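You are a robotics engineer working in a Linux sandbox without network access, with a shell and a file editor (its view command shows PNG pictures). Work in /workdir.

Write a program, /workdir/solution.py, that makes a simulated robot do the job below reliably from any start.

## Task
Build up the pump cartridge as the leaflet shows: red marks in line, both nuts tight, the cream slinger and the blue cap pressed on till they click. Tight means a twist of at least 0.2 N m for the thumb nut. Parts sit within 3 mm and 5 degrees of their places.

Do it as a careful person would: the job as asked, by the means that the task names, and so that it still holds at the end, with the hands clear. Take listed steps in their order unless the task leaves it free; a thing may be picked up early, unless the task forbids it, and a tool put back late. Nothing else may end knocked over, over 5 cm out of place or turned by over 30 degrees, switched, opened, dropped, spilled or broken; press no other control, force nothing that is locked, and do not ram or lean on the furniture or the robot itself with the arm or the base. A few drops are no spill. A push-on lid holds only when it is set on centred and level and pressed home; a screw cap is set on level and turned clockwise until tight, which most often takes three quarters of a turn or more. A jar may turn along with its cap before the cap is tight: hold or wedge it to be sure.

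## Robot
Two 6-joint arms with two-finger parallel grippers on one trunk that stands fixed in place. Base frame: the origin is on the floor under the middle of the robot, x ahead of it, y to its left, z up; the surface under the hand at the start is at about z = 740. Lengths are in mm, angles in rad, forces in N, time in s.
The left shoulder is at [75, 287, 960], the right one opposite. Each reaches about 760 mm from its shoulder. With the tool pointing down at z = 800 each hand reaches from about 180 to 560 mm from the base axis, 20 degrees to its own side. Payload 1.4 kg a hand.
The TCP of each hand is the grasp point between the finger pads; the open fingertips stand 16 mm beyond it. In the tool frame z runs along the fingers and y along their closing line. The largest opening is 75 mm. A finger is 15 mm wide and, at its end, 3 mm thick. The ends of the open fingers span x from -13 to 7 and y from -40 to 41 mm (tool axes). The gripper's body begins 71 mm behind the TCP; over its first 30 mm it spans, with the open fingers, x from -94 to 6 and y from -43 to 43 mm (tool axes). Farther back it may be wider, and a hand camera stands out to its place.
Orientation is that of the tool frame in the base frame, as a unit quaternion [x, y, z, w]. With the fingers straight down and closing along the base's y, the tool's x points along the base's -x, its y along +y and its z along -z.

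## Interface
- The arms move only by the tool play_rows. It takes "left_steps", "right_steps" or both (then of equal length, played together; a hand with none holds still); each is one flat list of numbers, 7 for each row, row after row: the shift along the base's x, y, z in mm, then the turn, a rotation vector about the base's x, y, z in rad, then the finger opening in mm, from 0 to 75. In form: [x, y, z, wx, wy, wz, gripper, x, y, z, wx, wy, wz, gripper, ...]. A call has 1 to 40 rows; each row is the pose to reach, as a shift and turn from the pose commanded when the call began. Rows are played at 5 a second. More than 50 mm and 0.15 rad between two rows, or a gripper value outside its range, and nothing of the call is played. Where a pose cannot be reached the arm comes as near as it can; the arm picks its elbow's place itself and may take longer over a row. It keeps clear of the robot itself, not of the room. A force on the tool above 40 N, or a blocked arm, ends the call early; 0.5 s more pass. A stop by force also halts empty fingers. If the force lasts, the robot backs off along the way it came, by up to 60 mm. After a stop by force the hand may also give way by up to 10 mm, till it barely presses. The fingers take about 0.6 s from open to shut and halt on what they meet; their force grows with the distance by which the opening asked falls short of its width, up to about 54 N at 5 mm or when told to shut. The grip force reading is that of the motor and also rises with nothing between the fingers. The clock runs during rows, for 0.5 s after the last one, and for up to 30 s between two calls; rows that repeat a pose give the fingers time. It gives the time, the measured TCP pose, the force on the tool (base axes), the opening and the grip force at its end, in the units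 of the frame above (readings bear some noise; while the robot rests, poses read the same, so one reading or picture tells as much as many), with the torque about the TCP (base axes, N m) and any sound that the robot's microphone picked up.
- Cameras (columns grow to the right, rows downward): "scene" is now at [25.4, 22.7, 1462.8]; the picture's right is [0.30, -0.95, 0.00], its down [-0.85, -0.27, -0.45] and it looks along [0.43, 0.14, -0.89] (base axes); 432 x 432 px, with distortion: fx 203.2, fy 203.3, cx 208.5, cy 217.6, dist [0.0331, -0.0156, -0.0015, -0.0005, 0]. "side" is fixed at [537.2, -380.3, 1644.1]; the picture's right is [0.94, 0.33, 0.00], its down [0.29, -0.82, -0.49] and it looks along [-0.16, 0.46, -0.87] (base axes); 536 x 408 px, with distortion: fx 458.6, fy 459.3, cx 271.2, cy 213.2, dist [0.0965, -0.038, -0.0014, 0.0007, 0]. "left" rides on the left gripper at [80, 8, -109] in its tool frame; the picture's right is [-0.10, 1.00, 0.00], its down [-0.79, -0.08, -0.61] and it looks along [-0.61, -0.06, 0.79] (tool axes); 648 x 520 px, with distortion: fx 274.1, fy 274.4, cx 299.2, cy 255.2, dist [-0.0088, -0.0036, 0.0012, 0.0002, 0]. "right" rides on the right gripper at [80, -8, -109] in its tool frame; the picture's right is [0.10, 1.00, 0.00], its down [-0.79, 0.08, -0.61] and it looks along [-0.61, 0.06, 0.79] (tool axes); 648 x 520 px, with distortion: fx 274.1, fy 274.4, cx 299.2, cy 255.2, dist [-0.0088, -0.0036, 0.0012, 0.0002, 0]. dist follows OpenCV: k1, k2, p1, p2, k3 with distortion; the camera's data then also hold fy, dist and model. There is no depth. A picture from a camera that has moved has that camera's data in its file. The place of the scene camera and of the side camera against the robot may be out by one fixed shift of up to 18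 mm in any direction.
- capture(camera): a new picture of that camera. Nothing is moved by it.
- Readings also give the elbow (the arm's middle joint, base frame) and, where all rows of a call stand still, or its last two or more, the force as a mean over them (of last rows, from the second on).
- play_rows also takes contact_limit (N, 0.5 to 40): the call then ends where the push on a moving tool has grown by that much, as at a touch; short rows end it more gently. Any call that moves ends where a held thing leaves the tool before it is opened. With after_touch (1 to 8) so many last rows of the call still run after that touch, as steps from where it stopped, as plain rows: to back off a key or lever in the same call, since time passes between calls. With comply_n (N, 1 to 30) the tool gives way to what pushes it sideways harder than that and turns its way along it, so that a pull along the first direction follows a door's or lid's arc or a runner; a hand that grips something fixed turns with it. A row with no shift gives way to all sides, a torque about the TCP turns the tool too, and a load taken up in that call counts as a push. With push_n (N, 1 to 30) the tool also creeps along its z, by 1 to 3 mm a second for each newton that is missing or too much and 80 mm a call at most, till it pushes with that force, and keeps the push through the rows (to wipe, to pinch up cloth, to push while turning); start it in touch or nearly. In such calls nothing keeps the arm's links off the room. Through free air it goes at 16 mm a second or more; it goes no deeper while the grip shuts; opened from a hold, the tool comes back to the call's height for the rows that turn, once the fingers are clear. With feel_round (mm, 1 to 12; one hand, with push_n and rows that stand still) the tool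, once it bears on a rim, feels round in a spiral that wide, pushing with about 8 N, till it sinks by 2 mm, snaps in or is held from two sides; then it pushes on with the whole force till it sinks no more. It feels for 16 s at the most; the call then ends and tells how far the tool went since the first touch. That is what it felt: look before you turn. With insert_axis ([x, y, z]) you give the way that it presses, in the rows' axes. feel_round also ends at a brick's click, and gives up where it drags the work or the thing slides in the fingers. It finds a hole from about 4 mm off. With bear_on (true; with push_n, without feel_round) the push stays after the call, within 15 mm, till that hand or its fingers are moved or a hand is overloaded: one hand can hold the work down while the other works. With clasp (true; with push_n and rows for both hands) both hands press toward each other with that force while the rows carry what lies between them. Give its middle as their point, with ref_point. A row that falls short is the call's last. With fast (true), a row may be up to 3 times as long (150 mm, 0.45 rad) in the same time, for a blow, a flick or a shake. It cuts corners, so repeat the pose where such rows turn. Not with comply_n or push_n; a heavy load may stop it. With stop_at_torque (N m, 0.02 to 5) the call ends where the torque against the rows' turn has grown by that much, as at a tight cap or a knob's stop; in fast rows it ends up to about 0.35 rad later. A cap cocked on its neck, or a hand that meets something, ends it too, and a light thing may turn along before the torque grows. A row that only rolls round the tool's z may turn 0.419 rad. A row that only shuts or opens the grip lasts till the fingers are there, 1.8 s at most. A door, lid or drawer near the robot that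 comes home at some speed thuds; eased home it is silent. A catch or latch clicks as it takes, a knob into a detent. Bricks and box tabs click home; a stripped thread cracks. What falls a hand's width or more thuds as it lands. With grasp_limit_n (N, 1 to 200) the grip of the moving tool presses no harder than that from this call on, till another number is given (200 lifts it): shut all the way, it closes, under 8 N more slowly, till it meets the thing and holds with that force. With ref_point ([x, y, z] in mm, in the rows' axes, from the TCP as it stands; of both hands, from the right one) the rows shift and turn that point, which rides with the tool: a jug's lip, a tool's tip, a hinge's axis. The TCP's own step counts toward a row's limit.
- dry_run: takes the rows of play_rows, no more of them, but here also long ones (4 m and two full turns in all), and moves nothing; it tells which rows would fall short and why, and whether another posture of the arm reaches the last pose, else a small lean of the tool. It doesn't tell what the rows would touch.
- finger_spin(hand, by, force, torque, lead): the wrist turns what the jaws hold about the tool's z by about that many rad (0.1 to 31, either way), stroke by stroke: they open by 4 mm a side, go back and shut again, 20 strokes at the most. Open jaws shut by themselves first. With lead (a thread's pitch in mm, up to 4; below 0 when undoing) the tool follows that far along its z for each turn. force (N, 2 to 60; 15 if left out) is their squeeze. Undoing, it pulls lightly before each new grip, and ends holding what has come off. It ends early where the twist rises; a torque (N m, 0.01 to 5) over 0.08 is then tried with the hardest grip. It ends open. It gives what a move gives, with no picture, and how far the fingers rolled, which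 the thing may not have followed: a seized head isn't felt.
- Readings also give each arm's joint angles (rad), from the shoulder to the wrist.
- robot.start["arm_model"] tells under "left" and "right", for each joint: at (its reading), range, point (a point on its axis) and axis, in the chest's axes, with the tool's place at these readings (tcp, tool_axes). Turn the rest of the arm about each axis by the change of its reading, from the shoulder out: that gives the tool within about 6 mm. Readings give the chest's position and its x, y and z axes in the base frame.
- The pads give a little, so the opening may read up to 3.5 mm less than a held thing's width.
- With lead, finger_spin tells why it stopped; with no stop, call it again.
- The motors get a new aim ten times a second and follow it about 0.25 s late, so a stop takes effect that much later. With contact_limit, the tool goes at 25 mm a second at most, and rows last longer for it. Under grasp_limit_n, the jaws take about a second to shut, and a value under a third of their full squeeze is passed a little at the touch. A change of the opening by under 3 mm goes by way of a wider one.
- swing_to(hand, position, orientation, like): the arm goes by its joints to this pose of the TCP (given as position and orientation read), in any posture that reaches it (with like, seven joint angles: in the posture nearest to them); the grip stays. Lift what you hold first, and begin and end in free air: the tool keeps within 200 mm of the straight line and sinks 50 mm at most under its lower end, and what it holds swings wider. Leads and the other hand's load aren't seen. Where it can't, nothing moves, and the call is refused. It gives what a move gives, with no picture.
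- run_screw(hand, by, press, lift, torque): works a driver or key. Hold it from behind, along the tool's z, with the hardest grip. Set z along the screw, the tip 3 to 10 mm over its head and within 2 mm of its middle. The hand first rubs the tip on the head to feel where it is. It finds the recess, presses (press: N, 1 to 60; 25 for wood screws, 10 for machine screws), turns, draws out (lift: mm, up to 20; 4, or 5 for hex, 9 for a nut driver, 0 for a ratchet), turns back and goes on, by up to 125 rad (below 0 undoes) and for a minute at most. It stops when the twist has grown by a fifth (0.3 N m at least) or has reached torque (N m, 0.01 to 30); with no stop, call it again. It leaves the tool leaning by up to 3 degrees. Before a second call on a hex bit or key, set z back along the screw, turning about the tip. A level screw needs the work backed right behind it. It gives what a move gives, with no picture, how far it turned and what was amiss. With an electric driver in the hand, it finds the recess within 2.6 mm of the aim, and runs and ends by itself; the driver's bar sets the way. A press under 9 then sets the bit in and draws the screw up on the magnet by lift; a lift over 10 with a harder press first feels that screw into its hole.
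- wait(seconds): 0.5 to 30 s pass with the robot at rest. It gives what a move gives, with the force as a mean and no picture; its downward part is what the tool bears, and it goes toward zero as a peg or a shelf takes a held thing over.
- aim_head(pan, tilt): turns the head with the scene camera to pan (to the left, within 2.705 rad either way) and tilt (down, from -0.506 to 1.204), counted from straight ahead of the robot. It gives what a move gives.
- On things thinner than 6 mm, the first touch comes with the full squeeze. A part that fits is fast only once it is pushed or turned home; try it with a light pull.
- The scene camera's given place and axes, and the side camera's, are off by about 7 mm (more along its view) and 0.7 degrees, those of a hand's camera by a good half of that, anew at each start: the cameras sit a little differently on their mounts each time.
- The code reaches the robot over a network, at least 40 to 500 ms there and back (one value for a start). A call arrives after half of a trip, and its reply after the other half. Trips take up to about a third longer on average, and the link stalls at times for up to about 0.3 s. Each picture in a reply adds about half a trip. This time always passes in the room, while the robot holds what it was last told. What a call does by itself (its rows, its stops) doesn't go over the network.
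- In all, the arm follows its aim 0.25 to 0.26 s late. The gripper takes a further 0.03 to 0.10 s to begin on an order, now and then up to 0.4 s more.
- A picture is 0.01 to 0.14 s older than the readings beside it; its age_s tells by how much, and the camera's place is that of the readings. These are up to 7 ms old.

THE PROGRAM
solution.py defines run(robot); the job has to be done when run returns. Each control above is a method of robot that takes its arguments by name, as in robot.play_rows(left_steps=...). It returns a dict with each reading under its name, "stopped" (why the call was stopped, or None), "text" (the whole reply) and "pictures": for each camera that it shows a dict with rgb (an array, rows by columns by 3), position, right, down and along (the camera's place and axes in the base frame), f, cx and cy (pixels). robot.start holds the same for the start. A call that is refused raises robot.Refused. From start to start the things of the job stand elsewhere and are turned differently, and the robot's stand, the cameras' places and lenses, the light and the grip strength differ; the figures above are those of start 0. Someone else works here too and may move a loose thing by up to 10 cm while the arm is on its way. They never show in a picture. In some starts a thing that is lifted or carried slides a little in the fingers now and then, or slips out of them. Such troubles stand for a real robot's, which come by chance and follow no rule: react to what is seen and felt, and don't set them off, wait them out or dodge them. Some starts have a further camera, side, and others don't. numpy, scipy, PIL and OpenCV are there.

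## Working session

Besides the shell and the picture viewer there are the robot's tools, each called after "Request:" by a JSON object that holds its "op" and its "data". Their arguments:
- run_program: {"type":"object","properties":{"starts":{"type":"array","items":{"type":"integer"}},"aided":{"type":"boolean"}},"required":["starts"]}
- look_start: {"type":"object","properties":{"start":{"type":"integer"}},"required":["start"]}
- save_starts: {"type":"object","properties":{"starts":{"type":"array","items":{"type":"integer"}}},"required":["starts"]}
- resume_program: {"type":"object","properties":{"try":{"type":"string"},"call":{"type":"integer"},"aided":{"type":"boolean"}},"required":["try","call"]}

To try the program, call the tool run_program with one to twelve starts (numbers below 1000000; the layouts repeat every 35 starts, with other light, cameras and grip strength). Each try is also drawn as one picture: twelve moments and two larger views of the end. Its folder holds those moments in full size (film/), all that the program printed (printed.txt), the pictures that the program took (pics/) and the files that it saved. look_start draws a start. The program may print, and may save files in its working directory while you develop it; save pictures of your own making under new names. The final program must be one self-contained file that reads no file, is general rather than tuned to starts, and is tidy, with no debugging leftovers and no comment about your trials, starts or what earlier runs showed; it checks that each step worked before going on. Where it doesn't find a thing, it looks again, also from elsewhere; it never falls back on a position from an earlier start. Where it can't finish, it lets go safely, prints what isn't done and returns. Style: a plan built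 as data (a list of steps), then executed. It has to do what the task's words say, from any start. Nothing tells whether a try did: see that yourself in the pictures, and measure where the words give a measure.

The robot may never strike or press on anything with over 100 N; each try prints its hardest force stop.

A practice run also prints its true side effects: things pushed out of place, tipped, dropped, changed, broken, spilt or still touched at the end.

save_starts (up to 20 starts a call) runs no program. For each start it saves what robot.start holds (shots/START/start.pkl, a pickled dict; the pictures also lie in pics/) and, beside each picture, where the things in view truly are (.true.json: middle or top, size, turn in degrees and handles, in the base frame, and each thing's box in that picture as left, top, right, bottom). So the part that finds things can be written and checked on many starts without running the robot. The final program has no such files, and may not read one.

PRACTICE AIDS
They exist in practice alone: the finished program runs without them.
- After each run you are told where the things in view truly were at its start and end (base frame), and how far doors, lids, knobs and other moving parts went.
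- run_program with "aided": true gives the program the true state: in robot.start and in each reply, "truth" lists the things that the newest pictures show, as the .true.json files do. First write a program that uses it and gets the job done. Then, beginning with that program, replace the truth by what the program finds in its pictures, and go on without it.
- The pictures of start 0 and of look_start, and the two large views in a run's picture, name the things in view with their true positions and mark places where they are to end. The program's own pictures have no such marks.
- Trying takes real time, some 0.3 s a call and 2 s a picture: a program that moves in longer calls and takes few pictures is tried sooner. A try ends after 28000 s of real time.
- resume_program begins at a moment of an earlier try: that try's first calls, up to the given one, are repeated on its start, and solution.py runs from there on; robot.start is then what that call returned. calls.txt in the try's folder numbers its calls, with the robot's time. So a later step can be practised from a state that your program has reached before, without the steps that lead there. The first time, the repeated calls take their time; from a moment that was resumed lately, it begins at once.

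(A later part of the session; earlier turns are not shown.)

Request:
{"op": "run_program", "data": {"starts": [129,130,131,132,133,134,135,136,137,138,139,140], "aided": true}}

```text
start 129: the program ran to its end; ended at 2830 s after 1065 calls; force stops 0; side effects: none; picture: runs/028_start129/film.png
truly, at the start (base frame, mm): cartridge stand middle [369.0, 189.0, 794.0], turned -3.0 degrees; thick stator ring middle [536.0, 184.0, 751.0], turned 119.0 degrees; middle plate middle [435.0, 522.0, 760.0], turned -67.0 degrees; thin stator ring middle [324.0, 528.0, 763.0], turned -116.0 degrees; end cover middle [625.0, 503.0, 754.0], turned 145.0 degrees; tall rotor middle [594.0, 330.0, 764.0], turned -2.0 degrees; short rotor middle [256.0, 320.0, 762.0], turned 99.0 degrees; long vane middle [331.0, -90.0, 760.0], turned -90.0 degrees; short vane middle [263.0, -131.0, 748.0], turned -80.0 degrees; dowel pin middle [396.0, -90.0, 759.0], turned -90.0 degrees; clamp washer middle [396.0, -200.0, 764.0], turned -90.0 degrees; long vane middle [331.0, -145.0, 760.0], turned -90.0 degrees; short vane middle [615.0, -245.0, 748.0], turned -78.0 degrees; dowel pin middle [396.0, -145.0, 759.0], turned -90.0 degrees; clamp washer middle [396.0, -255.0, 764.0], turned -90.0 degrees; bearing bush middle [307.0, 55.0, 748.0], turned -123.0 degrees
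truly, at the end (base frame, mm): cartridge stand middle [369.0, 190.0, 794.0], turned -3.0 degrees; thick stator ring middle [369.0, 189.0, 785.0], turned -3.0 degrees; middle plate middle [368.0, 190.0, 801.0], turned -3.0 degrees; thin stator ring middle [369.0, 190.0, 814.0], turned -2.0 degrees; end cover middle [369.0, 189.0, 828.0], turned -3.0 degrees; tall rotor middle [369.0, 190.0, 789.0], turned -3.0 degrees; short rotor middle [369.0, 190.0, 828.0], turned -3.0 degrees; long vane middle [353.0, 191.0, 785.0], turned -4.0 degrees; clamp washer middle [409.0, 187.0, 836.0], turned -54.0 degrees; long vane middle [383.0, 189.0, 785.0], turned -6.0 degrees; clamp washer middle [328.0, 192.0, 836.0], turned -162.0 degrees; bearing bush middle [369.0, 190.0, 833.0], turned 113.0 degrees; exhaust valve middle [370.0, 210.0, 835.0], turned -119.0 degrees; thumb nut middle [327.0, -39.0, 752.0], turned 0.0 degrees; gas ballast cap middle [367.0, 168.0, 838.0], turned 165.0 degrees; oil slinger middle [369.0, 190.0, 848.0], turned 68.0 degrees

start 130: the program ran to its end; ended at 2953 s after 1078 calls; force stops 0; side effects: vp valve is still touched; picture: runs/028_start130/film.png
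truly, at the start (base frame, mm): cartridge stand middle [274.0, 169.0, 794.0], turned -6.0 degrees; thick stator ring middle [256.0, 300.0, 751.0], turned -12.0 degrees; middle plate middle [446.0, 618.0, 754.0], turned -109.0 degrees; thin stator ring middle [290.0, 570.0, 763.0], turned -97.0 degrees; end cover middle [490.0, 174.0, 746.0], turned 6.0 degrees; tall rotor middle [426.0, 85.0, 766.0], turned -174.0 degrees; short rotor middle [487.0, 424.0, 777.0], turned 23.0 degrees; long vane middle [281.0, -40.0, 760.0], turned -90.0 degrees; short vane middle [517.0, 104.0, 748.0], turned 136.0 degrees; dowel pin middle [346.0, -40.0, 759.0], turned -90.0 degrees; clamp washer middle [346.0, -150.0, 764.0], turned -90.0 degrees; long vane middle [281.0, -95.0, 760.0], turned -90.0 degrees; short vane middle [539.0, -153.0, 748.0], turned 116.0 degrees; dowel pin middle [346.0, -95.0, 759.0], turned -90.0 degrees; clamp washer middle [346.0, -205.0, 764.0], turned -90.0 degrees; bearing bush middle [389.0, 166.0, 748.0], turned -127.0 degrees
truly, at the end (base frame, mm): cartridge stand middle [274.0, 169.0, 794.0], turned -6.0 degrees; thick stator ring middle [274.0, 169.0, 785.0], turned -6.0 degrees; middle plate middle [274.0, 170.0, 801.0], turned 174.0 degrees; thin stator ring middle [275.0, 169.0, 814.0], turned -6.0 degrees; end cover middle [273.0, 169.0, 828.0], turned -6.0 degrees; tall rotor middle [274.0, 169.0, 789.0], turned 174.0 degrees; short rotor middle [273.0, 169.0, 828.0], turned -6.0 degrees; long vane middle [288.0, 168.0, 785.0], turned -5.0 degrees; short vane middle [291.0, 167.0, 814.0], turned 175.0 degrees; clamp washer middle [314.0, 165.0, 836.0], turned 60.0 degrees; long vane middle [257.0, 171.0, 785.0], turned -5.0 degrees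; clamp washer middle [234.0, 174.0, 836.0], turned -35.0 degrees; bearing bush middle [273.0, 169.0, 833.0], turned 91.0 degrees; exhaust valve middle [276.0, 190.0, 846.0], turned -100.0 degrees; thumb nut middle [314.0, 165.0, 847.0], turned 153.0 degrees; gas ballast cap middle [271.0, 147.0, 837.0], turned 113.0 degrees
ness.py", line 11, in f
    if time.time()-T0>LIMIT[0] or os.path.exists('/workdir/STOP'): raise TimeUp()
                                                                   ^^^^^^^^^^^^^^
core.TimeUp

start 131: the program ran to its end; ended at 2635 s after 1006 calls; force stops 0; side effects: none; picture: runs/028_start131/film.png
truly, at the start (base frame, mm): cartridge stand middle [341.0, 77.0, 794.0], turned 7.0 degrees; thick stator ring middle [239.0, 262.0, 759.0], turned 150.0 degrees; middle plate middle [492.0, 545.0, 760.0], turned 154.0 degrees; thin stator ring middle [259.0, 560.0, 762.0], turned 71.0 degrees; end cover middle [484.0, 421.0, 761.0], turned -38.0 degrees; tall rotor middle [529.0, 195.0, 766.0], turned -118.0 degrees; short rotor middle [259.0, 452.0, 777.0], turned 41.0 degrees; long vane middle [281.0, -90.0, 760.0], turned -90.0 degrees; short vane middle [455.0, 24.0, 748.0], turned -54.0 degrees; dowel pin middle [346.0, -90.0, 759.0], turned -90.0 degrees; clamp washer middle [346.0, -200.0, 764.0], turned -90.0 degrees; long vane middle [281.0, -145.0, 760.0], turned -90.0 degrees; short vane middle [206.0, -96.0, 748.0], turned 100.0 degrees; dowel pin middle [346.0, -145.0, 759.0], turned -90.0 degrees; clamp washer middle [346.0, -255.0, 764.0], turned -90.0 degrees; bearing bush middle [460.0, 163.0, 748.0], turned 79.0 degrees
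truly, at the end (base frame, mm): cartridge stand middle [342.0, 78.0, 794.0], turned 7.0 degrees; thick stator ring middle [342.0, 78.0, 785.0], turned 7.0 degrees; middle plate middle [343.0, 77.0, 801.0], turned -173.0 degrees; thin stator ring middle [342.0, 78.0, 814.0], turned 7.0 degrees; end cover middle [343.0, 77.0, 828.0], turned 7.0 degrees; tall rotor middle [342.0, 78.0, 789.0], turned -173.0 degrees; short rotor middle [342.0, 78.0, 828.0], turned 7.0 degrees; long vane middle [356.0, 79.0, 785.0], turned -173.0 degrees; short vane middle [357.0, 80.0, 814.0], turned 7.0 degrees; clamp washer middle [382.0, 83.0, 836.0], turned 158.0 degrees; long vane middle [326.0, 76.0, 785.0], turned -173.0 degrees; short vane middle [325.0, 76.0, 814.0], turned -174.0 degrees; clamp washer middle [302.0, 72.0, 836.0], turned 66.0 degrees; bearing bush middle [342.0, 77.0, 833.0], turned 25.0 degrees; exhaust valve middle [340.0, 98.0, 835.0], turned -161.0 degrees; thumb nut middle [403.0, 488.0, 764.0], turned 111.0 degrees

start 132: the program ran to its end; ended at 788 s after 307 calls; force stops 0; side effects: none; picture: runs/028_start132/film.png
truly, at the start (base frame, mm): cartridge stand middle [515.0, 203.0, 794.0], turned 107.0 degrees; thick stator ring middle [421.0, 558.0, 766.0], turned -36.0 degrees; middle plate middle [436.0, 702.0, 753.0], turned 4.0 degrees; thin stator ring middle [628.0, 650.0, 757.0], turned -17.0 degrees; end cover middle [467.0, 378.0, 755.0], turned 171.0 degrees; tall rotor middle [332.0, 320.0, 766.0], turned 137.0 degrees; short rotor middle [636.0, 561.0, 769.0], turned -32.0 degrees; long vane middle [381.0, 10.0, 760.0], turned -90.0 degrees; short vane middle [507.0, 88.0, 748.0], turned 158.0 degrees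; dowel pin middle [446.0, 10.0, 759.0], turned -90.0 degrees; clamp washer middle [446.0, -100.0, 764.0], turned -90.0 degrees; long vane middle [381.0, -45.0, 760.0], turned -90.0 degrees; short vane middle [621.0, 142.0, 748.0], turned -31.0 degrees; dowel pin middle [446.0, -45.0, 759.0], turned -90.0 degrees; clamp washer middle [446.0, -155.0, 764.0], turned -90.0 degrees; bearing bush middle [308.0, 110.0, 748.0], turned 13.0 degrees
truly, at the end (base frame, mm): cartridge stand middle [455.0, 185.0, 794.0], turned 107.0 degrees; thick stator ring middle [455.0, 186.0, 785.0], turned 107.0 degrees; middle plate middle [455.0, 185.0, 801.0], turned -73.0 degrees; thin stator ring middle [628.0, 650.0, 757.0], turned -17.0 degrees; end cover middle [467.0, 378.0, 755.0], turned 171.0 degrees; tall rotor middle [455.0, 185.0, 789.0], turned 107.0 degrees; short rotor middle [636.0, 561.0, 769.0], turned -32.0 degrees; long vane middle [459.0, 170.0, 785.0], turned -73.0 degrees; short vane middle [507.0, 88.0, 748.0], turned 158.0 degrees; clamp washer middle [446.0, -100.0, 764.0], turned -90.0 degrees; long vane middle [450.0, 200.0, 785.0], turned -73.0 degrees; short vane middle [621.0, 142.0, 748.0], turned -31.0 degrees; clamp washer middle [446.0, -155.0, 764.0], turned -90.0 degrees; bearing bush middle [308.0, 110.0, 748.0], turned 13.0 degrees; exhaust valve middle [348.0, 201.0, 750.0], turned 78.0 degrees; thumb nut middle [656.0, -185.0, 749.0], turned 162.0 degrees

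start 133: the program ran to its end; ended at 944 s after 347 calls; force stops 0; side effects: none; picture: runs/028_start133/film.png
truly, at the start (base frame, mm): cartridge stand middle [360.0, 192.0, 794.0], turned -80.0 degrees; thick stator ring middle [267.0, 331.0, 751.0], turned -172.0 degrees; middle plate middle [413.0, 686.0, 745.0], turned 172.0 degrees; thin stator ring middle [279.0, 665.0, 760.0], turned 73.0 degrees; end cover middle [415.0, 464.0, 761.0], turned -95.0 degrees; tall rotor middle [501.0, 340.0, 766.0], turned -112.0 degrees; short rotor middle [522.0, 554.0, 777.0], turned 25.0 degrees; long vane middle [281.0, 10.0, 760.0], turned -90.0 degrees; short vane middle [366.0, -268.0, 748.0], turned 82.0 degrees; dowel pin middle [346.0, 10.0, 759.0], turned -90.0 degrees; clamp washer middle [346.0, -100.0, 764.0], turned -90.0 degrees; long vane middle [281.0, -45.0, 760.0], turned -90.0 degrees; short vane middle [531.0, -255.0, 748.0], turned -62.0 degrees; dowel pin middle [346.0, -45.0, 759.0], turned -90.0 degrees; clamp washer middle [346.0, -155.0, 764.0], turned -90.0 degrees; bearing bush middle [229.0, 201.0, 748.0], turned -81.0 degrees
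truly, at the end (base frame, mm): cartridge stand middle [360.0, 192.0, 794.0], turned -80.0 degrees; thick stator ring middle [360.0, 192.0, 785.0], turned -80.0 degrees; middle plate middle [421.0, 684.0, 745.0], turned 173.0 degrees; thin stator ring middle [279.0, 665.0, 760.0], turned 73.0 degrees; end cover middle [414.0, 463.0, 761.0], turned -95.0 degrees; tall rotor middle [359.0, 192.0, 789.0], turned 98.0 degrees; short rotor middle [522.0, 553.0, 777.0], turned 24.0 degrees; long vane middle [357.0, 208.0, 785.0], turned -82.0 degrees; short vane middle [366.0, -268.0, 748.0], turned 82.0 degrees; clamp washer middle [346.0, -100.0, 764.0], turned -90.0 degrees; long vane middle [362.0, 176.0, 785.0], turned -82.0 degrees; short vane middle [531.0, -255.0, 748.0], turned -62.0 degrees; dowel pin middle [372.0, 222.0, 775.0], turned -142.0 degrees; clamp washer middle [346.0, -155.0, 764.0], turned -90.0 degrees; bearing bush middle [229.0, 201.0, 748.0], turned -81.0 degrees; exhaust valve middle [578.0, 128.0, 750.0], turned -124.0 degrees

start 134: the program ran to its end; ended at 2283 s after 917 calls; force stops 0; side effects: none; picture: runs/028_start134/film.png
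truly, at the start (base frame, mm): cartridge stand middle [447.0, 36.0, 794.0], turned -177.0 degrees; thick stator ring middle [387.0, 184.0, 751.0], turned -73.0 degrees; middle plate middle [523.0, 559.0, 753.0], turned 0.0 degrees; thin stator ring middle [375.0, 573.0, 757.0], turned -98.0 degrees; end cover middle [465.0, 337.0, 761.0], turned -91.0 degrees; tall rotor middle [667.0, 147.0, 766.0], turned 178.0 degrees; short rotor middle [679.0, 429.0, 762.0], turned -1.0 degrees; long vane middle [381.0, -90.0, 760.0], turned -90.0 degrees; short vane middle [322.0, 64.0, 748.0], turned 153.0 degrees; dowel pin middle [446.0, -90.0, 759.0], turned -90.0 degrees; clamp washer middle [446.0, -200.0, 764.0], turned -90.0 degrees; long vane middle [381.0, -145.0, 760.0], turned -90.0 degrees; short vane middle [292.0, -92.0, 748.0], turned -161.0 degrees; dowel pin middle [446.0, -145.0, 759.0], turned -90.0 degrees; clamp washer middle [446.0, -255.0, 764.0], turned -90.0 degrees; bearing bush middle [301.0, 182.0, 748.0], turned -112.0 degrees
truly, at the end (base frame, mm): cartridge stand middle [438.0, 46.0, 794.0], turned -178.0 degrees; thick stator ring middle [438.0, 46.0, 785.0], turned -178.0 degrees; middle plate middle [438.0, 46.0, 801.0], turned 2.0 degrees; thin stator ring middle [437.0, 47.0, 814.0], turned -178.0 degrees; end cover middle [438.0, 46.0, 828.0], turned -178.0 degrees; tall rotor middle [438.0, 46.0, 789.0], turned -178.0 degrees; short rotor middle [438.0, 46.0, 828.0], turned 0.0 degrees; long vane middle [423.0, 46.0, 785.0], turned 3.0 degrees; short vane middle [454.0, 46.0, 814.0], turned -180.0 degrees; dowel pin middle [466.0, 30.0, 775.0], turned 61.0 degrees; clamp washer middle [397.0, 46.0, 836.0], turned 60.0 degrees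; long vane middle [454.0, 46.0, 785.0], turned -178.0 degrees; short vane middle [423.0, 46.0, 814.0], turned 1.0 degrees; dowel pin middle [411.0, 28.0, 775.0], turned -149.0 degrees; clamp washer middle [479.0, 48.0, 836.0], turned -77.0 degrees; bearing bush middle [438.0, 46.0, 833.0], turned -36.0 degrees

start 135: the program ran to its end; ended at 2306 s after 916 calls; force stops 1, the hardest at 40 N; side effects: none; picture: runs/028_start135/film.png
truly, at the start (base frame, mm): cartridge stand middle [491.0, 149.0, 794.0], turned -93.0 degrees; thick stator ring middle [335.0, 151.0, 751.0], turned 112.0 degrees; middle plate middle [435.0, 375.0, 760.0], turned -87.0 degrees; thin stator ring middle [279.0, 469.0, 761.0], turned -31.0 degrees; end cover middle [344.0, 299.0, 761.0], turned 107.0 degrees; tall rotor middle [524.0, 572.0, 766.0], turned -82.0 degrees; short rotor middle [615.0, 421.0, 762.0], turned -177.0 degrees; long vane middle [331.0, -90.0, 760.0], turned -90.0 degrees; short vane middle [669.0, -343.0, 748.0], turned -106.0 degrees; dowel pin middle [396.0, -90.0, 759.0], turned -90.0 degrees; clamp washer middle [396.0, -200.0, 764.0], turned -90.0 degrees; long vane middle [331.0, -145.0, 760.0], turned -90.0 degrees; short vane middle [267.0, -49.0, 748.0], turned 175.0 degrees; dowel pin middle [396.0, -145.0, 759.0], turned -90.0 degrees; clamp washer middle [396.0, -255.0, 764.0], turned -90.0 degrees; bearing bush middle [566.0, -13.0, 748.0], turned -88.0 degrees
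truly, at the end (base frame, mm): cartridge stand middle [273.0, 136.0, 794.0], turned -89.0 degrees; thick stator ring middle [273.0, 136.0, 785.0], turned -89.0 degrees; middle plate middle [273.0, 137.0, 801.0], turned 91.0 degrees; thin stator ring middle [273.0, 137.0, 814.0], turned -89.0 degrees; end cover middle [274.0, 137.0, 828.0], turned -89.0 degrees; tall rotor middle [273.0, 136.0, 789.0], turned -85.0 degrees; short rotor middle [273.0, 137.0, 828.0], turned 98.0 degrees; dowel pin middle [396.0, -90.0, 759.0], turned -90.0 degrees; clamp washer middle [275.0, 95.0, 836.0], turned 48.0 degrees; short vane middle [276.0, 121.0, 814.0], turned 98.0 degrees; dowel pin middle [396.0, -145.0, 759.0], turned -90.0 degrees; clamp washer middle [273.0, 177.0, 836.0], turned -23.0 degrees; bearing bush middle [274.0, 137.0, 833.0], turned -122.0 degrees; exhaust valve middle [295.0, 137.0, 835.0], turned -124.0 degrees; thumb nut middle [274.0, 96.0, 847.0], turned -96.0 degrees; thumb nut middle [448.0, -423.0, 749.0], turned 53.0 degrees

start 136: the program ran to its end; ended at 945 s after 433 calls; force stops 0; side effects: none; picture: runs/028_start136/film.png
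truly, at the start (base frame, mm): cartridge stand middle [606.0, 229.0, 794.0], turned -9.0 degrees; thick stator ring middle [483.0, 385.0, 766.0], turned -12.0 degrees; middle plate middle [659.0, 637.0, 745.0], turned -7.0 degrees; thin stator ring middle [490.0, 543.0, 763.0], turned -113.0 degrees; end cover middle [384.0, 238.0, 746.0], turned 143.0 degrees; tall rotor middle [695.0, 348.0, 764.0], turned -13.0 degrees; short rotor middle [350.0, 363.0, 762.0], turned 82.0 degrees; long vane middle [431.0, -40.0, 760.0], turned -90.0 degrees; short vane middle [455.0, 144.0, 748.0], turned -23.0 degrees; dowel pin middle [496.0, -40.0, 759.0], turned -90.0 degrees; clamp washer middle [496.0, -150.0, 764.0], turned -90.0 degrees; long vane middle [431.0, -95.0, 760.0], turned -90.0 degrees; short vane middle [548.0, 96.0, 748.0], turned -5.0 degrees; dowel pin middle [496.0, -95.0, 759.0], turned -90.0 degrees; clamp washer middle [496.0, -205.0, 764.0], turned -90.0 degrees; bearing bush middle [652.0, -319.0, 748.0], turned 126.0 degrees
truly, at the end (base frame, mm): cartridge stand middle [383.0, 232.0, 794.0], turned -8.0 degrees; thick stator ring middle [383.0, 231.0, 785.0], turned -8.0 degrees; middle plate middle [659.0, 637.0, 745.0], turned -7.0 degrees; thin stator ring middle [490.0, 543.0, 763.0], turned -113.0 degrees; end cover middle [400.0, 71.0, 746.0], turned 28.0 degrees; tall rotor middle [383.0, 232.0, 789.0], turned -8.0 degrees; short rotor middle [350.0, 363.0, 762.0], turned 82.0 degrees; long vane middle [367.0, 234.0, 785.0], turned -7.0 degrees; short vane middle [455.0, 144.0, 748.0], turned -23.0 degrees; clamp washer middle [496.0, -150.0, 764.0], turned -90.0 degrees; long vane middle [400.0, 229.0, 785.0], turned -9.0 degrees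; short vane middle [548.0, 96.0, 748.0], turned -5.0 degrees; dowel pin middle [358.0, 253.0, 775.0], turned -52.0 degrees; clamp washer middle [496.0, -205.0, 764.0], turned -90.0 degrees; bearing bush middle [652.0, -319.0, 748.0], turned 126.0 degrees; exhaust valve middle [514.0, 117.0, 750.0], turned 110.0 degrees

start 137: the program ran to its end; ended at 2988 s after 1071 calls; force stops 0; side effects: vp plug is still touched; picture: runs/028_start137/film.png
truly, at the start (base frame, mm): cartridge stand middle [427.0, 248.0, 794.0], turned 104.0 degrees; thick stator ring middle [310.0, 450.0, 766.0], turned 156.0 degrees; middle plate middle [397.0, 624.0, 760.0], turned -147.0 degrees; thin stator ring middle [275.0, 573.0, 762.0], turned -96.0 degrees; end cover middle [522.0, 508.0, 761.0], turned 48.0 degrees; tall rotor middle [553.0, 321.0, 766.0], turned 79.0 degrees; short rotor middle [572.0, 614.0, 770.0], turned -75.0 degrees; long vane middle [354.0, 21.0, 760.0], turned -94.0 degrees; short vane middle [253.0, 233.0, 748.0], turned -32.0 degrees; dowel pin middle [418.0, 16.0, 759.0], turned -94.0 degrees; clamp washer middle [410.0, -94.0, 764.0], turned -94.0 degrees; long vane middle [350.0, -34.0, 760.0], turned -94.0 degrees; short vane middle [336.0, 89.0, 746.0], turned 108.0 degrees; dowel pin middle [414.0, -39.0, 759.0], turned -94.0 degrees; clamp washer middle [406.0, -148.0, 764.0], turned -94.0 degrees; bearing bush middle [644.0, -137.0, 748.0], turned -97.0 degrees
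truly, at the end (base frame, mm): cartridge stand middle [427.0, 248.0, 794.0], turned 104.0 degrees; thick stator ring middle [427.0, 249.0, 785.0], turned 104.0 degrees; middle plate middle [427.0, 249.0, 801.0], turned 104.0 degrees; thin stator ring middle [428.0, 248.0, 814.0], turned 104.0 degrees; end cover middle [428.0, 248.0, 828.0], turned 104.0 degrees; tall rotor middle [427.0, 249.0, 789.0], turned 105.0 degrees; short rotor middle [427.0, 248.0, 828.0], turned -75.0 degrees; clamp washer middle [417.0, 287.0, 836.0], turned -10.0 degrees; clamp washer middle [436.0, 209.0, 836.0], turned -25.0 degrees; bearing bush middle [427.0, 248.0, 833.0], turned -13.0 degrees; exhaust valve middle [294.0, 128.0, 750.0], turned 144.0 degrees; thumb nut middle [413.0, 489.0, 764.0], turned -65.0 degrees; thumb nut middle [417.0, 288.0, 847.0], turned -112.0 degrees; gas ballast cap middle [448.0, 253.0, 838.0], turned 68.0 degrees; oil slinger middle [427.0, 248.0, 848.0], turned -135.0 degrees; cartridge leaflet middle [734.0, 201.0, 873.0], turned -89.0 degrees
ness.py", line 11, in f
    if time.time()-T0>LIMIT[0] or os.path.exists('/workdir/STOP'): raise TimeUp()
                                                                   ^^^^^^^^^^^^^^
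core.TimeUp

start 138: the program ran to its end; ended at 2857 s after 1021 calls; force stops 0; side effects: vp slinger is still touched; picture: runs/028_start138/film.png
truly, at the start (base frame, mm): cartridge stand middle [408.0, 150.0, 794.0], turned -145.0 degrees; thick stator ring middle [350.0, 463.0, 766.0], turned 158.0 degrees; middle plate middle [487.0, 590.0, 745.0], turned 159.0 degrees; thin stator ring middle [334.0, 577.0, 758.0], turned 159.0 degrees; end cover middle [549.0, 341.0, 761.0], turned 173.0 degrees; tall rotor middle [549.0, 191.0, 766.0], turned -141.0 degrees; short rotor middle [658.0, 488.0, 762.0], turned 65.0 degrees; long vane middle [386.0, -120.0, 760.0], turned -87.0 degrees; short vane middle [659.0, 62.0, 748.0], turned 126.0 degrees; dowel pin middle [451.0, -117.0, 759.0], turned -87.0 degrees; clamp washer middle [456.0, -227.0, 764.0], turned -87.0 degrees; long vane middle [388.0, -175.0, 760.0], turned -87.0 degrees; short vane middle [369.0, -362.0, 748.0], turned 125.0 degrees; dowel pin middle [453.0, -172.0, 759.0], turned -87.0 degrees; clamp washer middle [458.0, -281.0, 764.0], turned -87.0 degrees; bearing bush middle [534.0, 9.0, 748.0], turned 36.0 degrees
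truly, at the end (base frame, mm): cartridge stand middle [408.0, 150.0, 794.0], turned -145.0 degrees; thick stator ring middle [408.0, 149.0, 785.0], turned -145.0 degrees; middle plate middle [408.0, 150.0, 801.0], turned -145.0 degrees; thin stator ring middle [408.0, 151.0, 814.0], turned -145.0 degrees; end cover middle [408.0, 149.0, 828.0], turned -145.0 degrees; tall rotor middle [408.0, 150.0, 789.0], turned -145.0 degrees; short rotor middle [408.0, 150.0, 828.0], turned 35.0 degrees; clamp washer middle [375.0, 127.0, 836.0], turned -170.0 degrees; clamp washer middle [441.0, 173.0, 836.0], turned 88.0 degrees; bearing bush middle [408.0, 150.0, 833.0], turned -120.0 degrees; exhaust valve middle [449.0, -25.0, 750.0], turned -110.0 degrees; thumb nut middle [441.0, 173.0, 847.0], turned 128.0 degrees; thumb nut middle [374.0, 127.0, 847.0], turned -100.0 degrees; gas ballast cap middle [318.0, -247.0, 752.0], turned 139.0 degrees; oil slinger middle [407.0, 153.0, 880.0], turned 89.0 degrees; small parts board middle [494.0, -200.0, 751.0], turned -87.0 degrees
ness.py", line 11, in f
    if time.time()-T0>LIMIT[0] or os.path.exists('/workdir/STOP'): raise TimeUp()
                                                                   ^^^^^^^^^^^^^^
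core.TimeUp

start 139: the program ran to its end; ended at 3182 s after 1157 calls; force stops 0; side effects: vp plug is still touched; picture: runs/028_start139/film.png
truly, at the start (base frame, mm): cartridge stand middle [524.0, 68.0, 794.0], turned 125.0 degrees; thick stator ring middle [343.0, 443.0, 766.0], turned 91.0 degrees; middle plate middle [344.0, 570.0, 745.0], turned -2.0 degrees; thin stator ring middle [629.0, 449.0, 748.0], turned 23.0 degrees; end cover middle [354.0, 202.0, 746.0], turned -134.0 degrees; tall rotor middle [592.0, 207.0, 766.0], turned 163.0 degrees; short rotor middle [479.0, 311.0, 777.0], turned -104.0 degrees; long vane middle [331.0, -90.0, 760.0], turned -90.0 degrees; short vane middle [252.0, -338.0, 748.0], turned 130.0 degrees; dowel pin middle [396.0, -90.0, 759.0], turned -90.0 degrees; clamp washer middle [396.0, -200.0, 764.0], turned -90.0 degrees; long vane middle [331.0, -145.0, 760.0], turned -90.0 degrees; short vane middle [647.0, -334.0, 748.0], turned 58.0 degrees; dowel pin middle [396.0, -145.0, 759.0], turned -90.0 degrees; clamp washer middle [396.0, -255.0, 764.0], turned -90.0 degrees; bearing bush middle [260.0, -251.0, 748.0], turned -63.0 degrees
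truly, at the end (base frame, mm): cartridge stand middle [452.0, 81.0, 794.0], turned 127.0 degrees; thick stator ring middle [453.0, 80.0, 785.0], turned 127.0 degrees; middle plate middle [453.0, 81.0, 801.0], turned 127.0 degrees; thin stator ring middle [453.0, 80.0, 814.0], turned 127.0 degrees; end cover middle [453.0, 81.0, 828.0], turned 127.0 degrees; tall rotor middle [453.0, 81.0, 789.0], turned 128.0 degrees; short rotor middle [453.0, 81.0, 828.0], turned 128.0 degrees; clamp washer middle [477.0, 48.0, 836.0], turned -22.0 degrees; clamp washer middle [428.0, 113.0, 836.0], turned -29.0 degrees; bearing bush middle [453.0, 81.0, 833.0], turned -98.0 degrees; exhaust valve middle [280.0, 92.0, 750.0], turned 173.0 degrees; thumb nut middle [477.0, 49.0, 847.0], turned -79.0 degrees; thumb nut middle [428.0, 113.0, 847.0], turned 107.0 degrees; gas ballast cap middle [431.0, 476.0, 792.0], turned 64.0 degrees; oil slinger middle [453.0, 81.0, 848.0], turned 157.0 degrees; castings board middle [436.0, 405.0, 747.0], turned -90.0 degrees
ness.py", line 11, in f
    if time.time()-T0>LIMIT[0] or os.path.exists('/workdir/STOP'): raise TimeUp()
                                                                   ^^^^^^^^^^^^^^
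core.TimeUp

start 140: the program ran to its end; ended at 793 s after 319 calls; force stops 0; side effects: none; picture: runs/028_start140/film.png
truly, at the start (base frame, mm): cartridge stand middle [396.0, 71.0, 794.0], turned -15.0 degrees; thick stator ring middle [267.0, 303.0, 766.0], turned -92.0 degrees; middle plate middle [440.0, 534.0, 754.0], turned 21.0 degrees; thin stator ring middle [281.0, 512.0, 760.0], turned -12.0 degrees; end cover middle [402.0, 312.0, 761.0], turned -94.0 degrees; tall rotor middle [585.0, 510.0, 766.0], turned 71.0 degrees; short rotor middle [502.0, 404.0, 777.0], turned 86.0 degrees; long vane middle [298.0, -101.0, 760.0], turned -93.0 degrees; short vane middle [619.0, -187.0, 748.0], turned 14.0 degrees; dowel pin middle [363.0, -105.0, 759.0], turned -93.0 degrees; clamp washer middle [357.0, -215.0, 764.0], turned -93.0 degrees; long vane middle [295.0, -156.0, 760.0], turned -93.0 degrees; short vane middle [224.0, -186.0, 748.0], turned 10.0 degrees; dowel pin middle [360.0, -160.0, 759.0], turned -93.0 degrees; clamp washer middle [354.0, -269.0, 764.0], turned -93.0 degrees; bearing bush middle [262.0, 91.0, 748.0], turned 19.0 degrees
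truly, at the end (base frame, mm): cartridge stand middle [396.0, 71.0, 794.0], turned -15.0 degrees; thick stator ring middle [397.0, 71.0, 785.0], turned -15.0 degrees; middle plate middle [397.0, 70.0, 801.0], turned -15.0 degrees; thin stator ring middle [397.0, 71.0, 814.0], turned -15.0 degrees; end cover middle [402.0, 312.0, 761.0], turned -94.0 degrees; tall rotor middle [396.0, 71.0, 789.0], turned -14.0 degrees; short rotor middle [397.0, 71.0, 828.0], turned 165.0 degrees; short vane middle [619.0, -187.0, 748.0], turned 14.0 degrees; clamp washer middle [357.0, -214.0, 764.0], turned -93.0 degrees; short vane middle [224.0, -186.0, 748.0], turned 10.0 degrees; clamp washer middle [355.0, -269.0, 764.0], turned -93.0 degrees; bearing bush middle [262.0, 91.0, 748.0], turned 19.0 degrees; exhaust valve middle [396.0, 171.0, 750.0], turned -142.0 degrees; thumb nut middle [530.0, -83.0, 764.0], turned -27.0 degrees; thumb nut middle [220.0, -142.0, 749.0], turned 88.0 degrees; gas ballast cap middle [201.0, 32.0, 752.0], turned 101.0 degrees
             ~~~~~^^^^^^^^^^^^^^^^^^^
  File "/workdir/src/h_hands.py", line 71, in play
    raise Stopped(reply["stopped"] or f"the {self.name} arm fell short")
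core.Stopped: the left arm fell short
```

```bash
cd /workdir/runs; for s in 129 130 131 132 133 134; do echo "=== $s"; grep -E "checkpoint|GAVE|PRINT|!!|Error|end real" 028_start$s/log.txt | sed -e 's/==== checkpoint/CK/' -e 's/PRINT trying again/RETRY/' | cut -c1-170; done
```

```text
=== 129
 135 CK survey real 564s cpu 103s
 135 CK stand real 564s cpu 103s
 157 CK 1 dowel pin real 623s cpu 108s
 179 CK 2 dowel pin real 676s cpu 111s
 203 CK 3 thick stator ring real 742s cpu 113s
 232 CK 4 tall rotor real 864s cpu 115s
 253 CK 5 long vane real 989s cpu 118s
 275 CK 6 long vane real 1045s cpu 121s
 297 CK 7 middle plate real 1098s cpu 123s
 321 CK 8 thin stator ring real 1172s cpu 126s
 345 CK 9 short rotor real 1249s cpu 129s
 368 CK 10 short vane real 1319s cpu 132s
 381 RETRY: the left arm cannot go straight there
 408 CK 11 short vane real 1423s cpu 136s
 410 RETRY: the end cover is not where it was
 462 RETRY: the end cover does not go in
 523 RETRY: the end cover does not go in
 559 CK 12 end cover real 1897s cpu 161s
 581 CK 13 washer real 1966s cpu 167s
 606 CK 14 washer real 2051s cpu 172s
 606 RETRY: the thumb nut lies where it cannot be gripped
 625 RETRY: the fingers shut to 22.5 mm and missed the thumb nut
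 650 RETRY: the thumb nut lies where it cannot be gripped
 669 GAVE UP thumb nut Trouble('the fingers shut to 22.0 mm and missed the thumb nut')
 694 CK 15 thumb nut real 2231s cpu 195s
 694 RETRY: the thumb nut lies where it cannot be gripped
 760 RETRY: the thumb nut does not go in
 824 RETRY: the thumb nut does not go in
 863 GAVE UP thumb nut Trouble('the thumb nut does not go in')
 865 CK 16 thumb nut real 2993s cpu 213s
 907 CK 17 bearing bush real 3115s cpu 220s
 925 !! play_rows None ['heard: snap']
 940 RETRY: the slinger does not click
 949 RETRY: the slinger does not click
 958 RETRY: the slinger does not click
 967 GAVE UP slinger Trouble('the slinger does not click')
 967 CK 18 slinger real 3415s cpu 226s
 985 !! play_rows None ['heard: snap']
1000 RETRY: the blue cap does not click
1010 RETRY: the blue cap does not click
1019 RETRY: the blue cap does not click
1028 GAVE UP blue cap Trouble('the blue cap does not click')
1028 CK 19 blue cap real 3755s cpu 229s
1059 CK 20 red valve real 3825s cpu 237s
1065 end real 3833s cpu 237s
=== 130
 143 CK survey real 543s cpu 80s
 143 CK stand real 543s cpu 80s
 164 CK 1 dowel pin real 601s cpu 83s
 220 CK 2 dowel pin real 723s cpu 89s
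 241 RETRY: the thick stator ring does not go home
 260 CK 3 thick stator ring real 858s cpu 93s
 288 CK 4 tall rotor real 1066s cpu 95s
 309 CK 5 long vane real 1118s cpu 99s
 330 CK 6 long vane real 1169s cpu 102s
 352 CK 7 middle plate real 1237s cpu 104s
 374 CK 8 thin stator ring real 1319s cpu 107s
 404 CK 9 short rotor real 1454s cpu 109s
 426 CK 10 short vane real 1556s cpu 112s
 460 CK 11 short vane real 1722s cpu 116s
 481 CK 12 end cover real 1803s cpu 118s
 503 CK 13 washer real 1892s cpu 123s
 524 CK 14 washer real 1957s cpu 127s
 586 !! play_rows stopped in row 10 (left hand): the torque grew by the amount asked; the commanded pose is now the measured one ['stopped in row 10 (left hand): the torq
 591 !! play_rows stopped in row 6 (left hand): the torque grew by the amount asked; the commanded pose is now the measured one ['stopped in row 6 (left hand): the torque
 596 !! play_rows stopped in row 6 (left hand): the torque grew by the amount asked; the commanded pose is now the measured one ['stopped in row 6 (left hand): the torque
 601 !! play_rows stopped in row 6 (left hand): the torque grew by the amount asked; the commanded pose is now the measured one ['stopped in row 6 (left hand): the torque
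 606 !! play_rows stopped in row 7 (left hand): the torque grew by the amount asked; the commanded pose is now the measured one ['stopped in row 7 (left hand): the torque
 611 !! play_rows stopped in row 4 (left hand): the torque grew by the amount asked; the commanded pose is now the measured one ['stopped in row 4 (left hand): the torque
 616 !! play_rows stopped in row 6 (left hand): the torque grew by the amount asked; the commanded pose is now the measured one ['stopped in row 6 (left hand): the torque
 621 !! play_rows stopped in row 6 (left hand): the torque grew by the amount asked; the commanded pose is now the measured one ['stopped in row 6 (left hand): the torque
 626 !! play_rows stopped in row 6 (left hand): the torque grew by the amount asked; the commanded pose is now the measured one ['stopped in row 6 (left hand): the torque
 631 !! play_rows stopped in row 6 (left hand): the torque grew by the amount asked; the commanded pose is now the measured one ['stopped in row 6 (left hand): the torque
 636 !! play_rows stopped in row 6 (left hand): the torque grew by the amount asked; the commanded pose is now the measured one ['stopped in row 6 (left hand): the torque
 641 !! play_rows stopped in row 6 (left hand): the torque grew by the amount asked; the commanded pose is now the measured one ['stopped in row 6 (left hand): the torque
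 647 RETRY: the thumb nut does not come tight
 652 !! play_rows stopped in row 11 (left hand): the held thing left the tool; the commanded pose is now the measured one ['stopped in row 11 (left hand): the held thing 
 653 RETRY: stopped in row 11 (left hand): the held thing left the tool; the commanded pose is now the measured one
 658 !! play_rows stopped in row 10 (left hand): the held thing left the tool; the commanded pose is now the measured one ['stopped in row 10 (left hand): the held thing 
 659 RETRY: stopped in row 10 (left hand): the held thing left the tool; the commanded pose is now the measured one
 664 !! play_rows stopped in row 9 (left hand): the held thing left the tool; the commanded pose is now the measured one ['stopped in row 9 (left hand): the held thing le
 665 GAVE UP thumb nut Stopped('stopped in row 9 (left hand): the held thing left the tool; the commanded pose is now the measured one')
 666 CK 15 thumb nut real 2743s cpu 142s
 674 !! play_rows stopped in row 11 (right hand): the held thing left the tool; the commanded pose is now the measured one ['stopped in row 11 (right hand): the held thin
 674 RETRY: stopped in row 11 (right hand): the held thing left the tool; the commanded pose is now the measured one
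 769 RETRY: the fingers shut to 22.6 mm and missed the thumb nut
 795 RETRY: the fingers shut to 22.7 mm and missed the thumb nut
 815 GAVE UP thumb nut Trouble('the fingers shut to 22.5 mm and missed the thumb nut')
 840 CK 16 thumb nut real 3082s cpu 187s
 865 CK 17 bearing bush real 3199s cpu 190s
 899 RETRY: the slinger does not go in
 928 RETRY: the slinger does not go in
 979 !! play_rows None ['heard: snap']
 994 RETRY: the slinger does not click
1003 GAVE UP slinger Trouble('the slinger does not click')
1003 CK 18 slinger real 3857s cpu 214s
1021 !! play_rows None ['heard: snap']
1024 !! play_rows None ['heard: pop']
1025 !! play_rows None ['heard: snap']
1036 RETRY: the blue cap does not click
1045 RETRY: the blue cap does not click
1054 RETRY: the blue cap does not click
1063 GAVE UP blue cap Trouble('the blue cap does not click')
1063 CK 19 blue cap real 4165s cpu 218s
1077 !! play_rows None ['left hand out of reach, approached as far as the arm can: row 16 (row 16: the arm would meet the other arm; short by 4.0 mm and 0.017 rad)']
1077 RETRY: the left arm fell short
1078 end real 4210s cpu 220s
=== 131
  57 CK survey real 283s cpu 47s
  57 CK stand real 283s cpu 47s
  80 CK 1 dowel pin real 365s cpu 52s
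 102 CK 2 dowel pin real 425s cpu 56s
 126 CK 3 thick stator ring real 492s cpu 58s
 150 CK 4 tall rotor real 553s cpu 60s
 171 CK 5 long vane real 602s cpu 63s
 192 CK 6 long vane real 649s cpu 66s
 214 CK 7 middle plate real 709s cpu 68s
 236 CK 8 thin stator ring real 763s cpu 70s
 262 CK 9 short rotor real 932s cpu 71s
 283 CK 10 short vane real 996s cpu 75s
 322 CK 11 short vane real 1127s cpu 79s
 346 CK 12 end cover real 1213s cpu 81s
 369 CK 13 washer real 1289s cpu 88s
 391 RETRY: no hand can get at it
 393 RETRY: no hand can get at it
 395 RETRY: no hand can get at it
 397 GAVE UP washer Trouble('no hand can get at it')
 397 CK 14 washer real 1354s cpu 94s
 441 RETRY: the thumb nut does not go in
 503 !! play_rows stopped in row 10 (left hand): the torque grew by the amount asked; the commanded pose is now the measured one ['stopped in row 10 (left hand): the torq
 508 !! play_rows stopped in row 6 (left hand): the torque grew by the amount asked; the commanded pose is now the measured one ['stopped in row 6 (left hand): the torque
 513 !! play_rows stopped in row 6 (left hand): the torque grew by the amount asked; the commanded pose is now the measured one ['stopped in row 6 (left hand): the torque
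 518 !! play_rows stopped in row 4 (left hand): the torque grew by the amount asked; the commanded pose is now the measured one ['stopped in row 4 (left hand): the torque
 523 !! play_rows stopped in row 5 (left hand): the torque grew by the amount asked; the commanded pose is now the measured one ['stopped in row 5 (left hand): the torque
 528 !! play_rows stopped in row 5 (left hand): the torque grew by the amount asked; the commanded pose is now the measured one ['stopped in row 5 (left hand): the torque
 533 !! play_rows stopped in row 5 (left hand): the torque grew by the amount asked; the commanded pose is now the measured one ['stopped in row 5 (left hand): the torque
 539 RETRY: the thumb nut does not come tight
 544 !! play_rows stopped in row 17 (left hand): the held thing left the tool; the commanded pose is now the measured one ['stopped in row 17 (left hand): the held thing 
 545 RETRY: stopped in row 17 (left hand): the held thing left the tool; the commanded pose is now the measured one
 550 !! play_rows stopped in row 7 (left hand): the torque grew by the amount asked; the commanded pose is now the measured one ['stopped in row 7 (left hand): the torque
 555 !! play_rows stopped in row 6 (left hand): the torque grew by the amount asked; the commanded pose is now the measured one ['stopped in row 6 (left hand): the torque
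 560 !! play_rows stopped in row 6 (left hand): the torque grew by the amount asked; the commanded pose is now the measured one ['stopped in row 6 (left hand): the torque
 565 !! play_rows stopped in row 6 (left hand): the torque grew by the amount asked; the commanded pose is now the measured one ['stopped in row 6 (left hand): the torque
 570 !! play_rows stopped in row 6 (left hand): the torque grew by the amount asked; the commanded pose is now the measured one ['stopped in row 6 (left hand): the torque
 575 !! play_rows stopped in row 6 (left hand): the torque grew by the amount asked; the commanded pose is now the measured one ['stopped in row 6 (left hand): the torque
 580 !! play_rows stopped in row 6 (left hand): the torque grew by the amount asked; the commanded pose is now the measured one ['stopped in row 6 (left hand): the torque
 585 !! play_rows stopped in row 6 (left hand): the torque grew by the amount asked; the commanded pose is now the measured one ['stopped in row 6 (left hand): the torque
 590 !! play_rows stopped in row 6 (left hand): the torque grew by the amount asked; the commanded pose is now the measured one ['stopped in row 6 (left hand): the torque
 596 GAVE UP thumb nut Trouble('the thumb nut does not come tight')
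 597 CK 15 thumb nut real 2306s cpu 108s
 641 RETRY: the thumb nut does not go in
 680 RETRY: the thumb nut does not go in
 738 RETRY: the thumb nut does not go in
 777 GAVE UP thumb nut Trouble('the thumb nut does not go in')
 779 CK 16 thumb nut real 3001s cpu 122s
 833 RETRY: the bearing bush does not go in
 854 CK 17 bearing bush real 3363s cpu 130s
 872 !! play_rows None ['heard: snap']
 887 RETRY: the slinger does not click
 896 RETRY: the slinger does not click
 905 RETRY: the slinger does not click
 914 GAVE UP slinger Trouble('the slinger does not click')
 914 CK 18 slinger real 3617s cpu 136s
 932 !! play_rows None ['heard: snap']
 947 RETRY: the blue cap does not click
 957 RETRY: the blue cap does not click
 967 RETRY: the blue cap does not click
 977 GAVE UP blue cap Trouble('the blue cap does not click')
 978 CK 19 blue cap real 3869s cpu 140s
 999 CK 20 red valve real 3913s cpu 144s
1006 end real 3923s cpu 144s
=== 132
  87 CK survey real 426s cpu 76s
 102 CK stand real 471s cpu 81s
 127 CK 1 dowel pin real 552s cpu 86s
 149 CK 2 dowel pin real 603s cpu 89s
 176 CK 3 thick stator ring real 690s cpu 91s
 200 CK 4 tall rotor real 761s cpu 93s
 221 CK 5 long vane real 808s cpu 96s
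 243 CK 6 long vane real 856s cpu 99s
 265 CK 7 middle plate real 1030s cpu 101s
 265 RETRY: the thin stator ring lies where it cannot be gripped
 277 RETRY: the thin stator ring lies where it cannot be gripped
 289 RETRY: the thin stator ring lies where it cannot be gripped
 301 GAVE UP thin stator ring Trouble('the thin stator ring lies where it cannot be gripped')
 307 end real 1135s cpu 117s
=== 133
  33 RETRY: the leaflet is not to be seen
  83 CK survey real 302s cpu 42s
  83 CK stand real 302s cpu 42s
 104 CK 1 dowel pin real 360s cpu 47s
 126 CK 2 dowel pin real 424s cpu 50s
 135 !! play_rows stopped in row 10 (left hand): the held thing left the tool; the commanded pose is now the measured one ['heard: thud', 'stopped in row 10 (left hand): 
 135 RETRY: stopped in row 10 (left hand): the held thing left the tool; the commanded pose is now the measured one
 184 CK 3 thick stator ring real 589s cpu 62s
 193 !! play_rows stopped in row 8 (left hand): the held thing left the tool; the commanded pose is now the measured one ['stopped in row 8 (left hand): the held thing le
 193 RETRY: stopped in row 8 (left hand): the held thing left the tool; the commanded pose is now the measured one
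 247 CK 4 tall rotor real 761s cpu 76s
 270 CK 5 long vane real 934s cpu 79s
 291 CK 6 long vane real 987s cpu 81s
 298 RETRY: the fingers shut to 42.0 mm and missed the middle plate
 312 RETRY: the fingers shut to 41.9 mm and missed the middle plate
 326 RETRY: the fingers shut to 41.8 mm and missed the middle plate
 340 GAVE UP middle plate Trouble('the fingers shut to 41.9 mm and missed the middle plate')
 347 end real 1123s cpu 95s
=== 134
  57 CK survey real 251s cpu 43s
  71 CK stand real 311s cpu 48s
  93 CK 1 dowel pin real 389s cpu 53s
 115 CK 2 dowel pin real 457s cpu 56s
 139 CK 3 thick stator ring real 526s cpu 58s
 163 CK 4 tall rotor real 591s cpu 60s
 184 CK 5 long vane real 644s cpu 64s
 205 CK 6 long vane real 698s cpu 66s
 227 CK 7 middle plate real 760s cpu 68s
 249 CK 8 thin stator ring real 818s cpu 70s
 273 CK 9 short rotor real 996s cpu 72s
 295 CK 10 short vane real 1067s cpu 79s
 318 CK 11 short vane real 1135s cpu 82s
 352 RETRY: the end cover does not go in
 369 CK 12 end cover real 1326s cpu 86s
 391 CK 13 washer real 1386s cpu 92s
 413 RETRY: no hand can get at it
 415 RETRY: no hand can get at it
 417 CK 14 washer real 1470s cpu 97s
 469 !! play_rows stopped in row 10 (left hand): the torque grew by the amount asked; the commanded pose is now the measured one ['stopped in row 10 (left hand): the torq
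 474 !! play_rows stopped in row 4 (left hand): the torque grew by the amount asked; the commanded pose is now the measured one ['stopped in row 4 (left hand): the torque
 479 !! play_rows stopped in row 6 (left hand): the torque grew by the amount asked; the commanded pose is now the measured one ['stopped in row 6 (left hand): the torque
 484 !! play_rows stopped in row 6 (left hand): the torque grew by the amount asked; the commanded pose is now the measured one ['stopped in row 6 (left hand): the torque
 489 !! play_rows stopped in row 6 (left hand): the torque grew by the amount asked; the commanded pose is now the measured one ['stopped in row 6 (left hand): the torque
 494 !! play_rows stopped in row 6 (left hand): the torque grew by the amount asked; the commanded pose is now the measured one ['stopped in row 6 (left hand): the torque
 499 !! play_rows stopped in row 6 (left hand): the torque grew by the amount asked; the commanded pose is now the measured one ['stopped in row 6 (left hand): the torque
 504 !! play_rows stopped in row 6 (left hand): the torque grew by the amount asked; the commanded pose is now the measured one ['stopped in row 6 (left hand): the torque
 509 !! play_rows stopped in row 6 (left hand): the torque grew by the amount asked; the commanded pose is now the measured one ['stopped in row 6 (left hand): the torque
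 514 !! play_rows stopped in row 6 (left hand): the torque grew by the amount asked; the commanded pose is now the measured one ['stopped in row 6 (left hand): the torque
 519 !! play_rows stopped in row 7 (left hand): the torque grew by the amount asked; the commanded pose is now the measured one ['stopped in row 7 (left hand): the torque
 524 !! play_rows stopped in row 7 (left hand): the torque grew by the amount asked; the commanded pose is now the measured one ['stopped in row 7 (left hand): the torque
 530 RETRY: the thumb nut does not come tight
 535 !! play_rows stopped in row 8 (left hand): the torque grew by the amount asked; the commanded pose is now the measured one ['stopped in row 8 (left hand): the torque
 540 !! play_rows stopped in row 4 (left hand): the torque grew by the amount asked; the commanded pose is now the measured one ['stopped in row 4 (left hand): the torque
 545 !! play_rows stopped in row 5 (left hand): the torque grew by the amount asked; the commanded pose is now the measured one ['stopped in row 5 (left hand): the torque
 550 !! play_rows stopped in row 4 (left hand): the torque grew by the amount asked; the commanded pose is now the measured one ['stopped in row 4 (left hand): the torque
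 555 !! play_rows stopped in row 5 (left hand): the torque grew by the amount asked; the commanded pose is now the measured one ['stopped in row 5 (left hand): the torque
 560 !! play_rows stopped in row 4 (left hand): the torque grew by the amount asked; the commanded pose is now the measured one ['stopped in row 4 (left hand): the torque
 565 !! play_rows stopped in row 5 (left hand): the torque grew by the amount asked; the commanded pose is now the measured one ['stopped in row 5 (left hand): the torque
 571 RETRY: the thumb nut does not come tight
 576 !! play_rows stopped in row 14 (left hand): the torque grew by the amount asked; the commanded pose is now the measured one ['stopped in row 14 (left hand): the torq
 578 RETRY: the thumb nut does not come tight
 583 !! play_rows stopped in row 14 (left hand): the torque grew by the amount asked; the commanded pose is now the measured one ['stopped in row 14 (left hand): the torq
 585 GAVE UP thumb nut Trouble('the thumb nut does not come tight')
 586 CK 15 thumb nut real 2236s cpu 113s
 639 !! play_rows stopped in row 11 (left hand): the torque grew by the amount asked; the commanded pose is now the measured one ['stopped in row 11 (left hand): the torq
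 644 !! play_rows stopped in row 6 (left hand): the torque grew by the amount asked; the commanded pose is now the measured one ['stopped in row 6 (left hand): the torque
 649 !! play_rows stopped in row 6 (left hand): the torque grew by the amount asked; the commanded pose is now the measured one ['stopped in row 6 (left hand): the torque
 654 !! play_rows stopped in row 7 (left hand): the torque grew by the amount asked; the commanded pose is now the measured one ['stopped in row 7 (left hand): the torque
 659 !! play_rows stopped in row 4 (left hand): the torque grew by the amount asked; the commanded pose is now the measured one ['stopped in row 4 (left hand): the torque
 664 !! play_rows stopped in row 5 (left hand): the torque grew by the amount asked; the commanded pose is now the measured one ['stopped in row 5 (left hand): the torque
 669 !! play_rows stopped in row 6 (left hand): the torque grew by the amount asked; the commanded pose is now the measured one ['stopped in row 6 (left hand): the torque
 674 !! play_rows stopped in row 5 (left hand): the torque grew by the amount asked; the commanded pose is now the measured one ['stopped in row 5 (left hand): the torque
 679 !! play_rows stopped in row 7 (left hand): the torque grew by the amount asked; the commanded pose is now the measured one ['stopped in row 7 (left hand): the torque
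 684 !! play_rows stopped in row 4 (left hand): the torque grew by the amount asked; the commanded pose is now the measured one ['stopped in row 4 (left hand): the torque
 689 !! play_rows stopped in row 6 (left hand): the torque grew by the amount asked; the commanded pose is now the measured one ['stopped in row 6 (left hand): the torque
 694 !! play_rows stopped in row 5 (left hand): the torque grew by the amount asked; the commanded pose is now the measured one ['stopped in row 5 (left hand): the torque
 700 RETRY: the thumb nut does not come tight
 704 !! play_rows stopped in row 5 (left hand): the torque grew by the amount asked; the commanded pose is now the measured one ['stopped in row 5 (left hand): the torque
 709 !! play_rows stopped in row 4 (left hand): the torque grew by the amount asked; the commanded pose is now the measured one ['stopped in row 4 (left hand): the torque
 714 !! play_rows stopped in row 5 (left hand): the torque grew by the amount asked; the commanded pose is now the measured one ['stopped in row 5 (left hand): the torque
 719 !! play_rows stopped in row 4 (left hand): the torque grew by the amount asked; the commanded pose is now the measured one ['stopped in row 4 (left hand): the torque
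 724 !! play_rows stopped in row 5 (left hand): the torque grew by the amount asked; the commanded pose is now the measured one ['stopped in row 5 (left hand): the torque
 729 !! play_rows stopped in row 4 (left hand): the torque grew by the amount asked; the commanded pose is now the measured one ['stopped in row 4 (left hand): the torque
 734 !! play_rows stopped in row 6 (left hand): the torque grew by the amount asked; the commanded pose is now the measured one ['stopped in row 6 (left hand): the torque
 739 !! play_rows stopped in row 4 (left hand): the torque grew by the amount asked; the commanded pose is now the measured one ['stopped in row 4 (left hand): the torque
 744 CK 16 thumb nut real 2839s cpu 121s
 769 CK 17 bearing bush real 2920s cpu 125s
 787 !! play_rows None ['heard: snap']
 802 RETRY: the slinger does not click
 811 RETRY: the slinger does not click
 820 RETRY: the slinger does not click
 830 GAVE UP slinger Trouble('the slinger does not click')
 831 CK 18 slinger real 3213s cpu 132s
 849 !! play_rows None ['heard: snap']
 864 RETRY: the blue cap does not click
 873 RETRY: the blue cap does not click
 882 RETRY: the blue cap does not click
 891 GAVE UP blue cap Trouble('the blue cap does not click')
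 891 CK 19 blue cap real 3445s cpu 135s
 911 CK 20 red valve real 3487s cpu 139s
 917 end real 3498s cpu 140s
```

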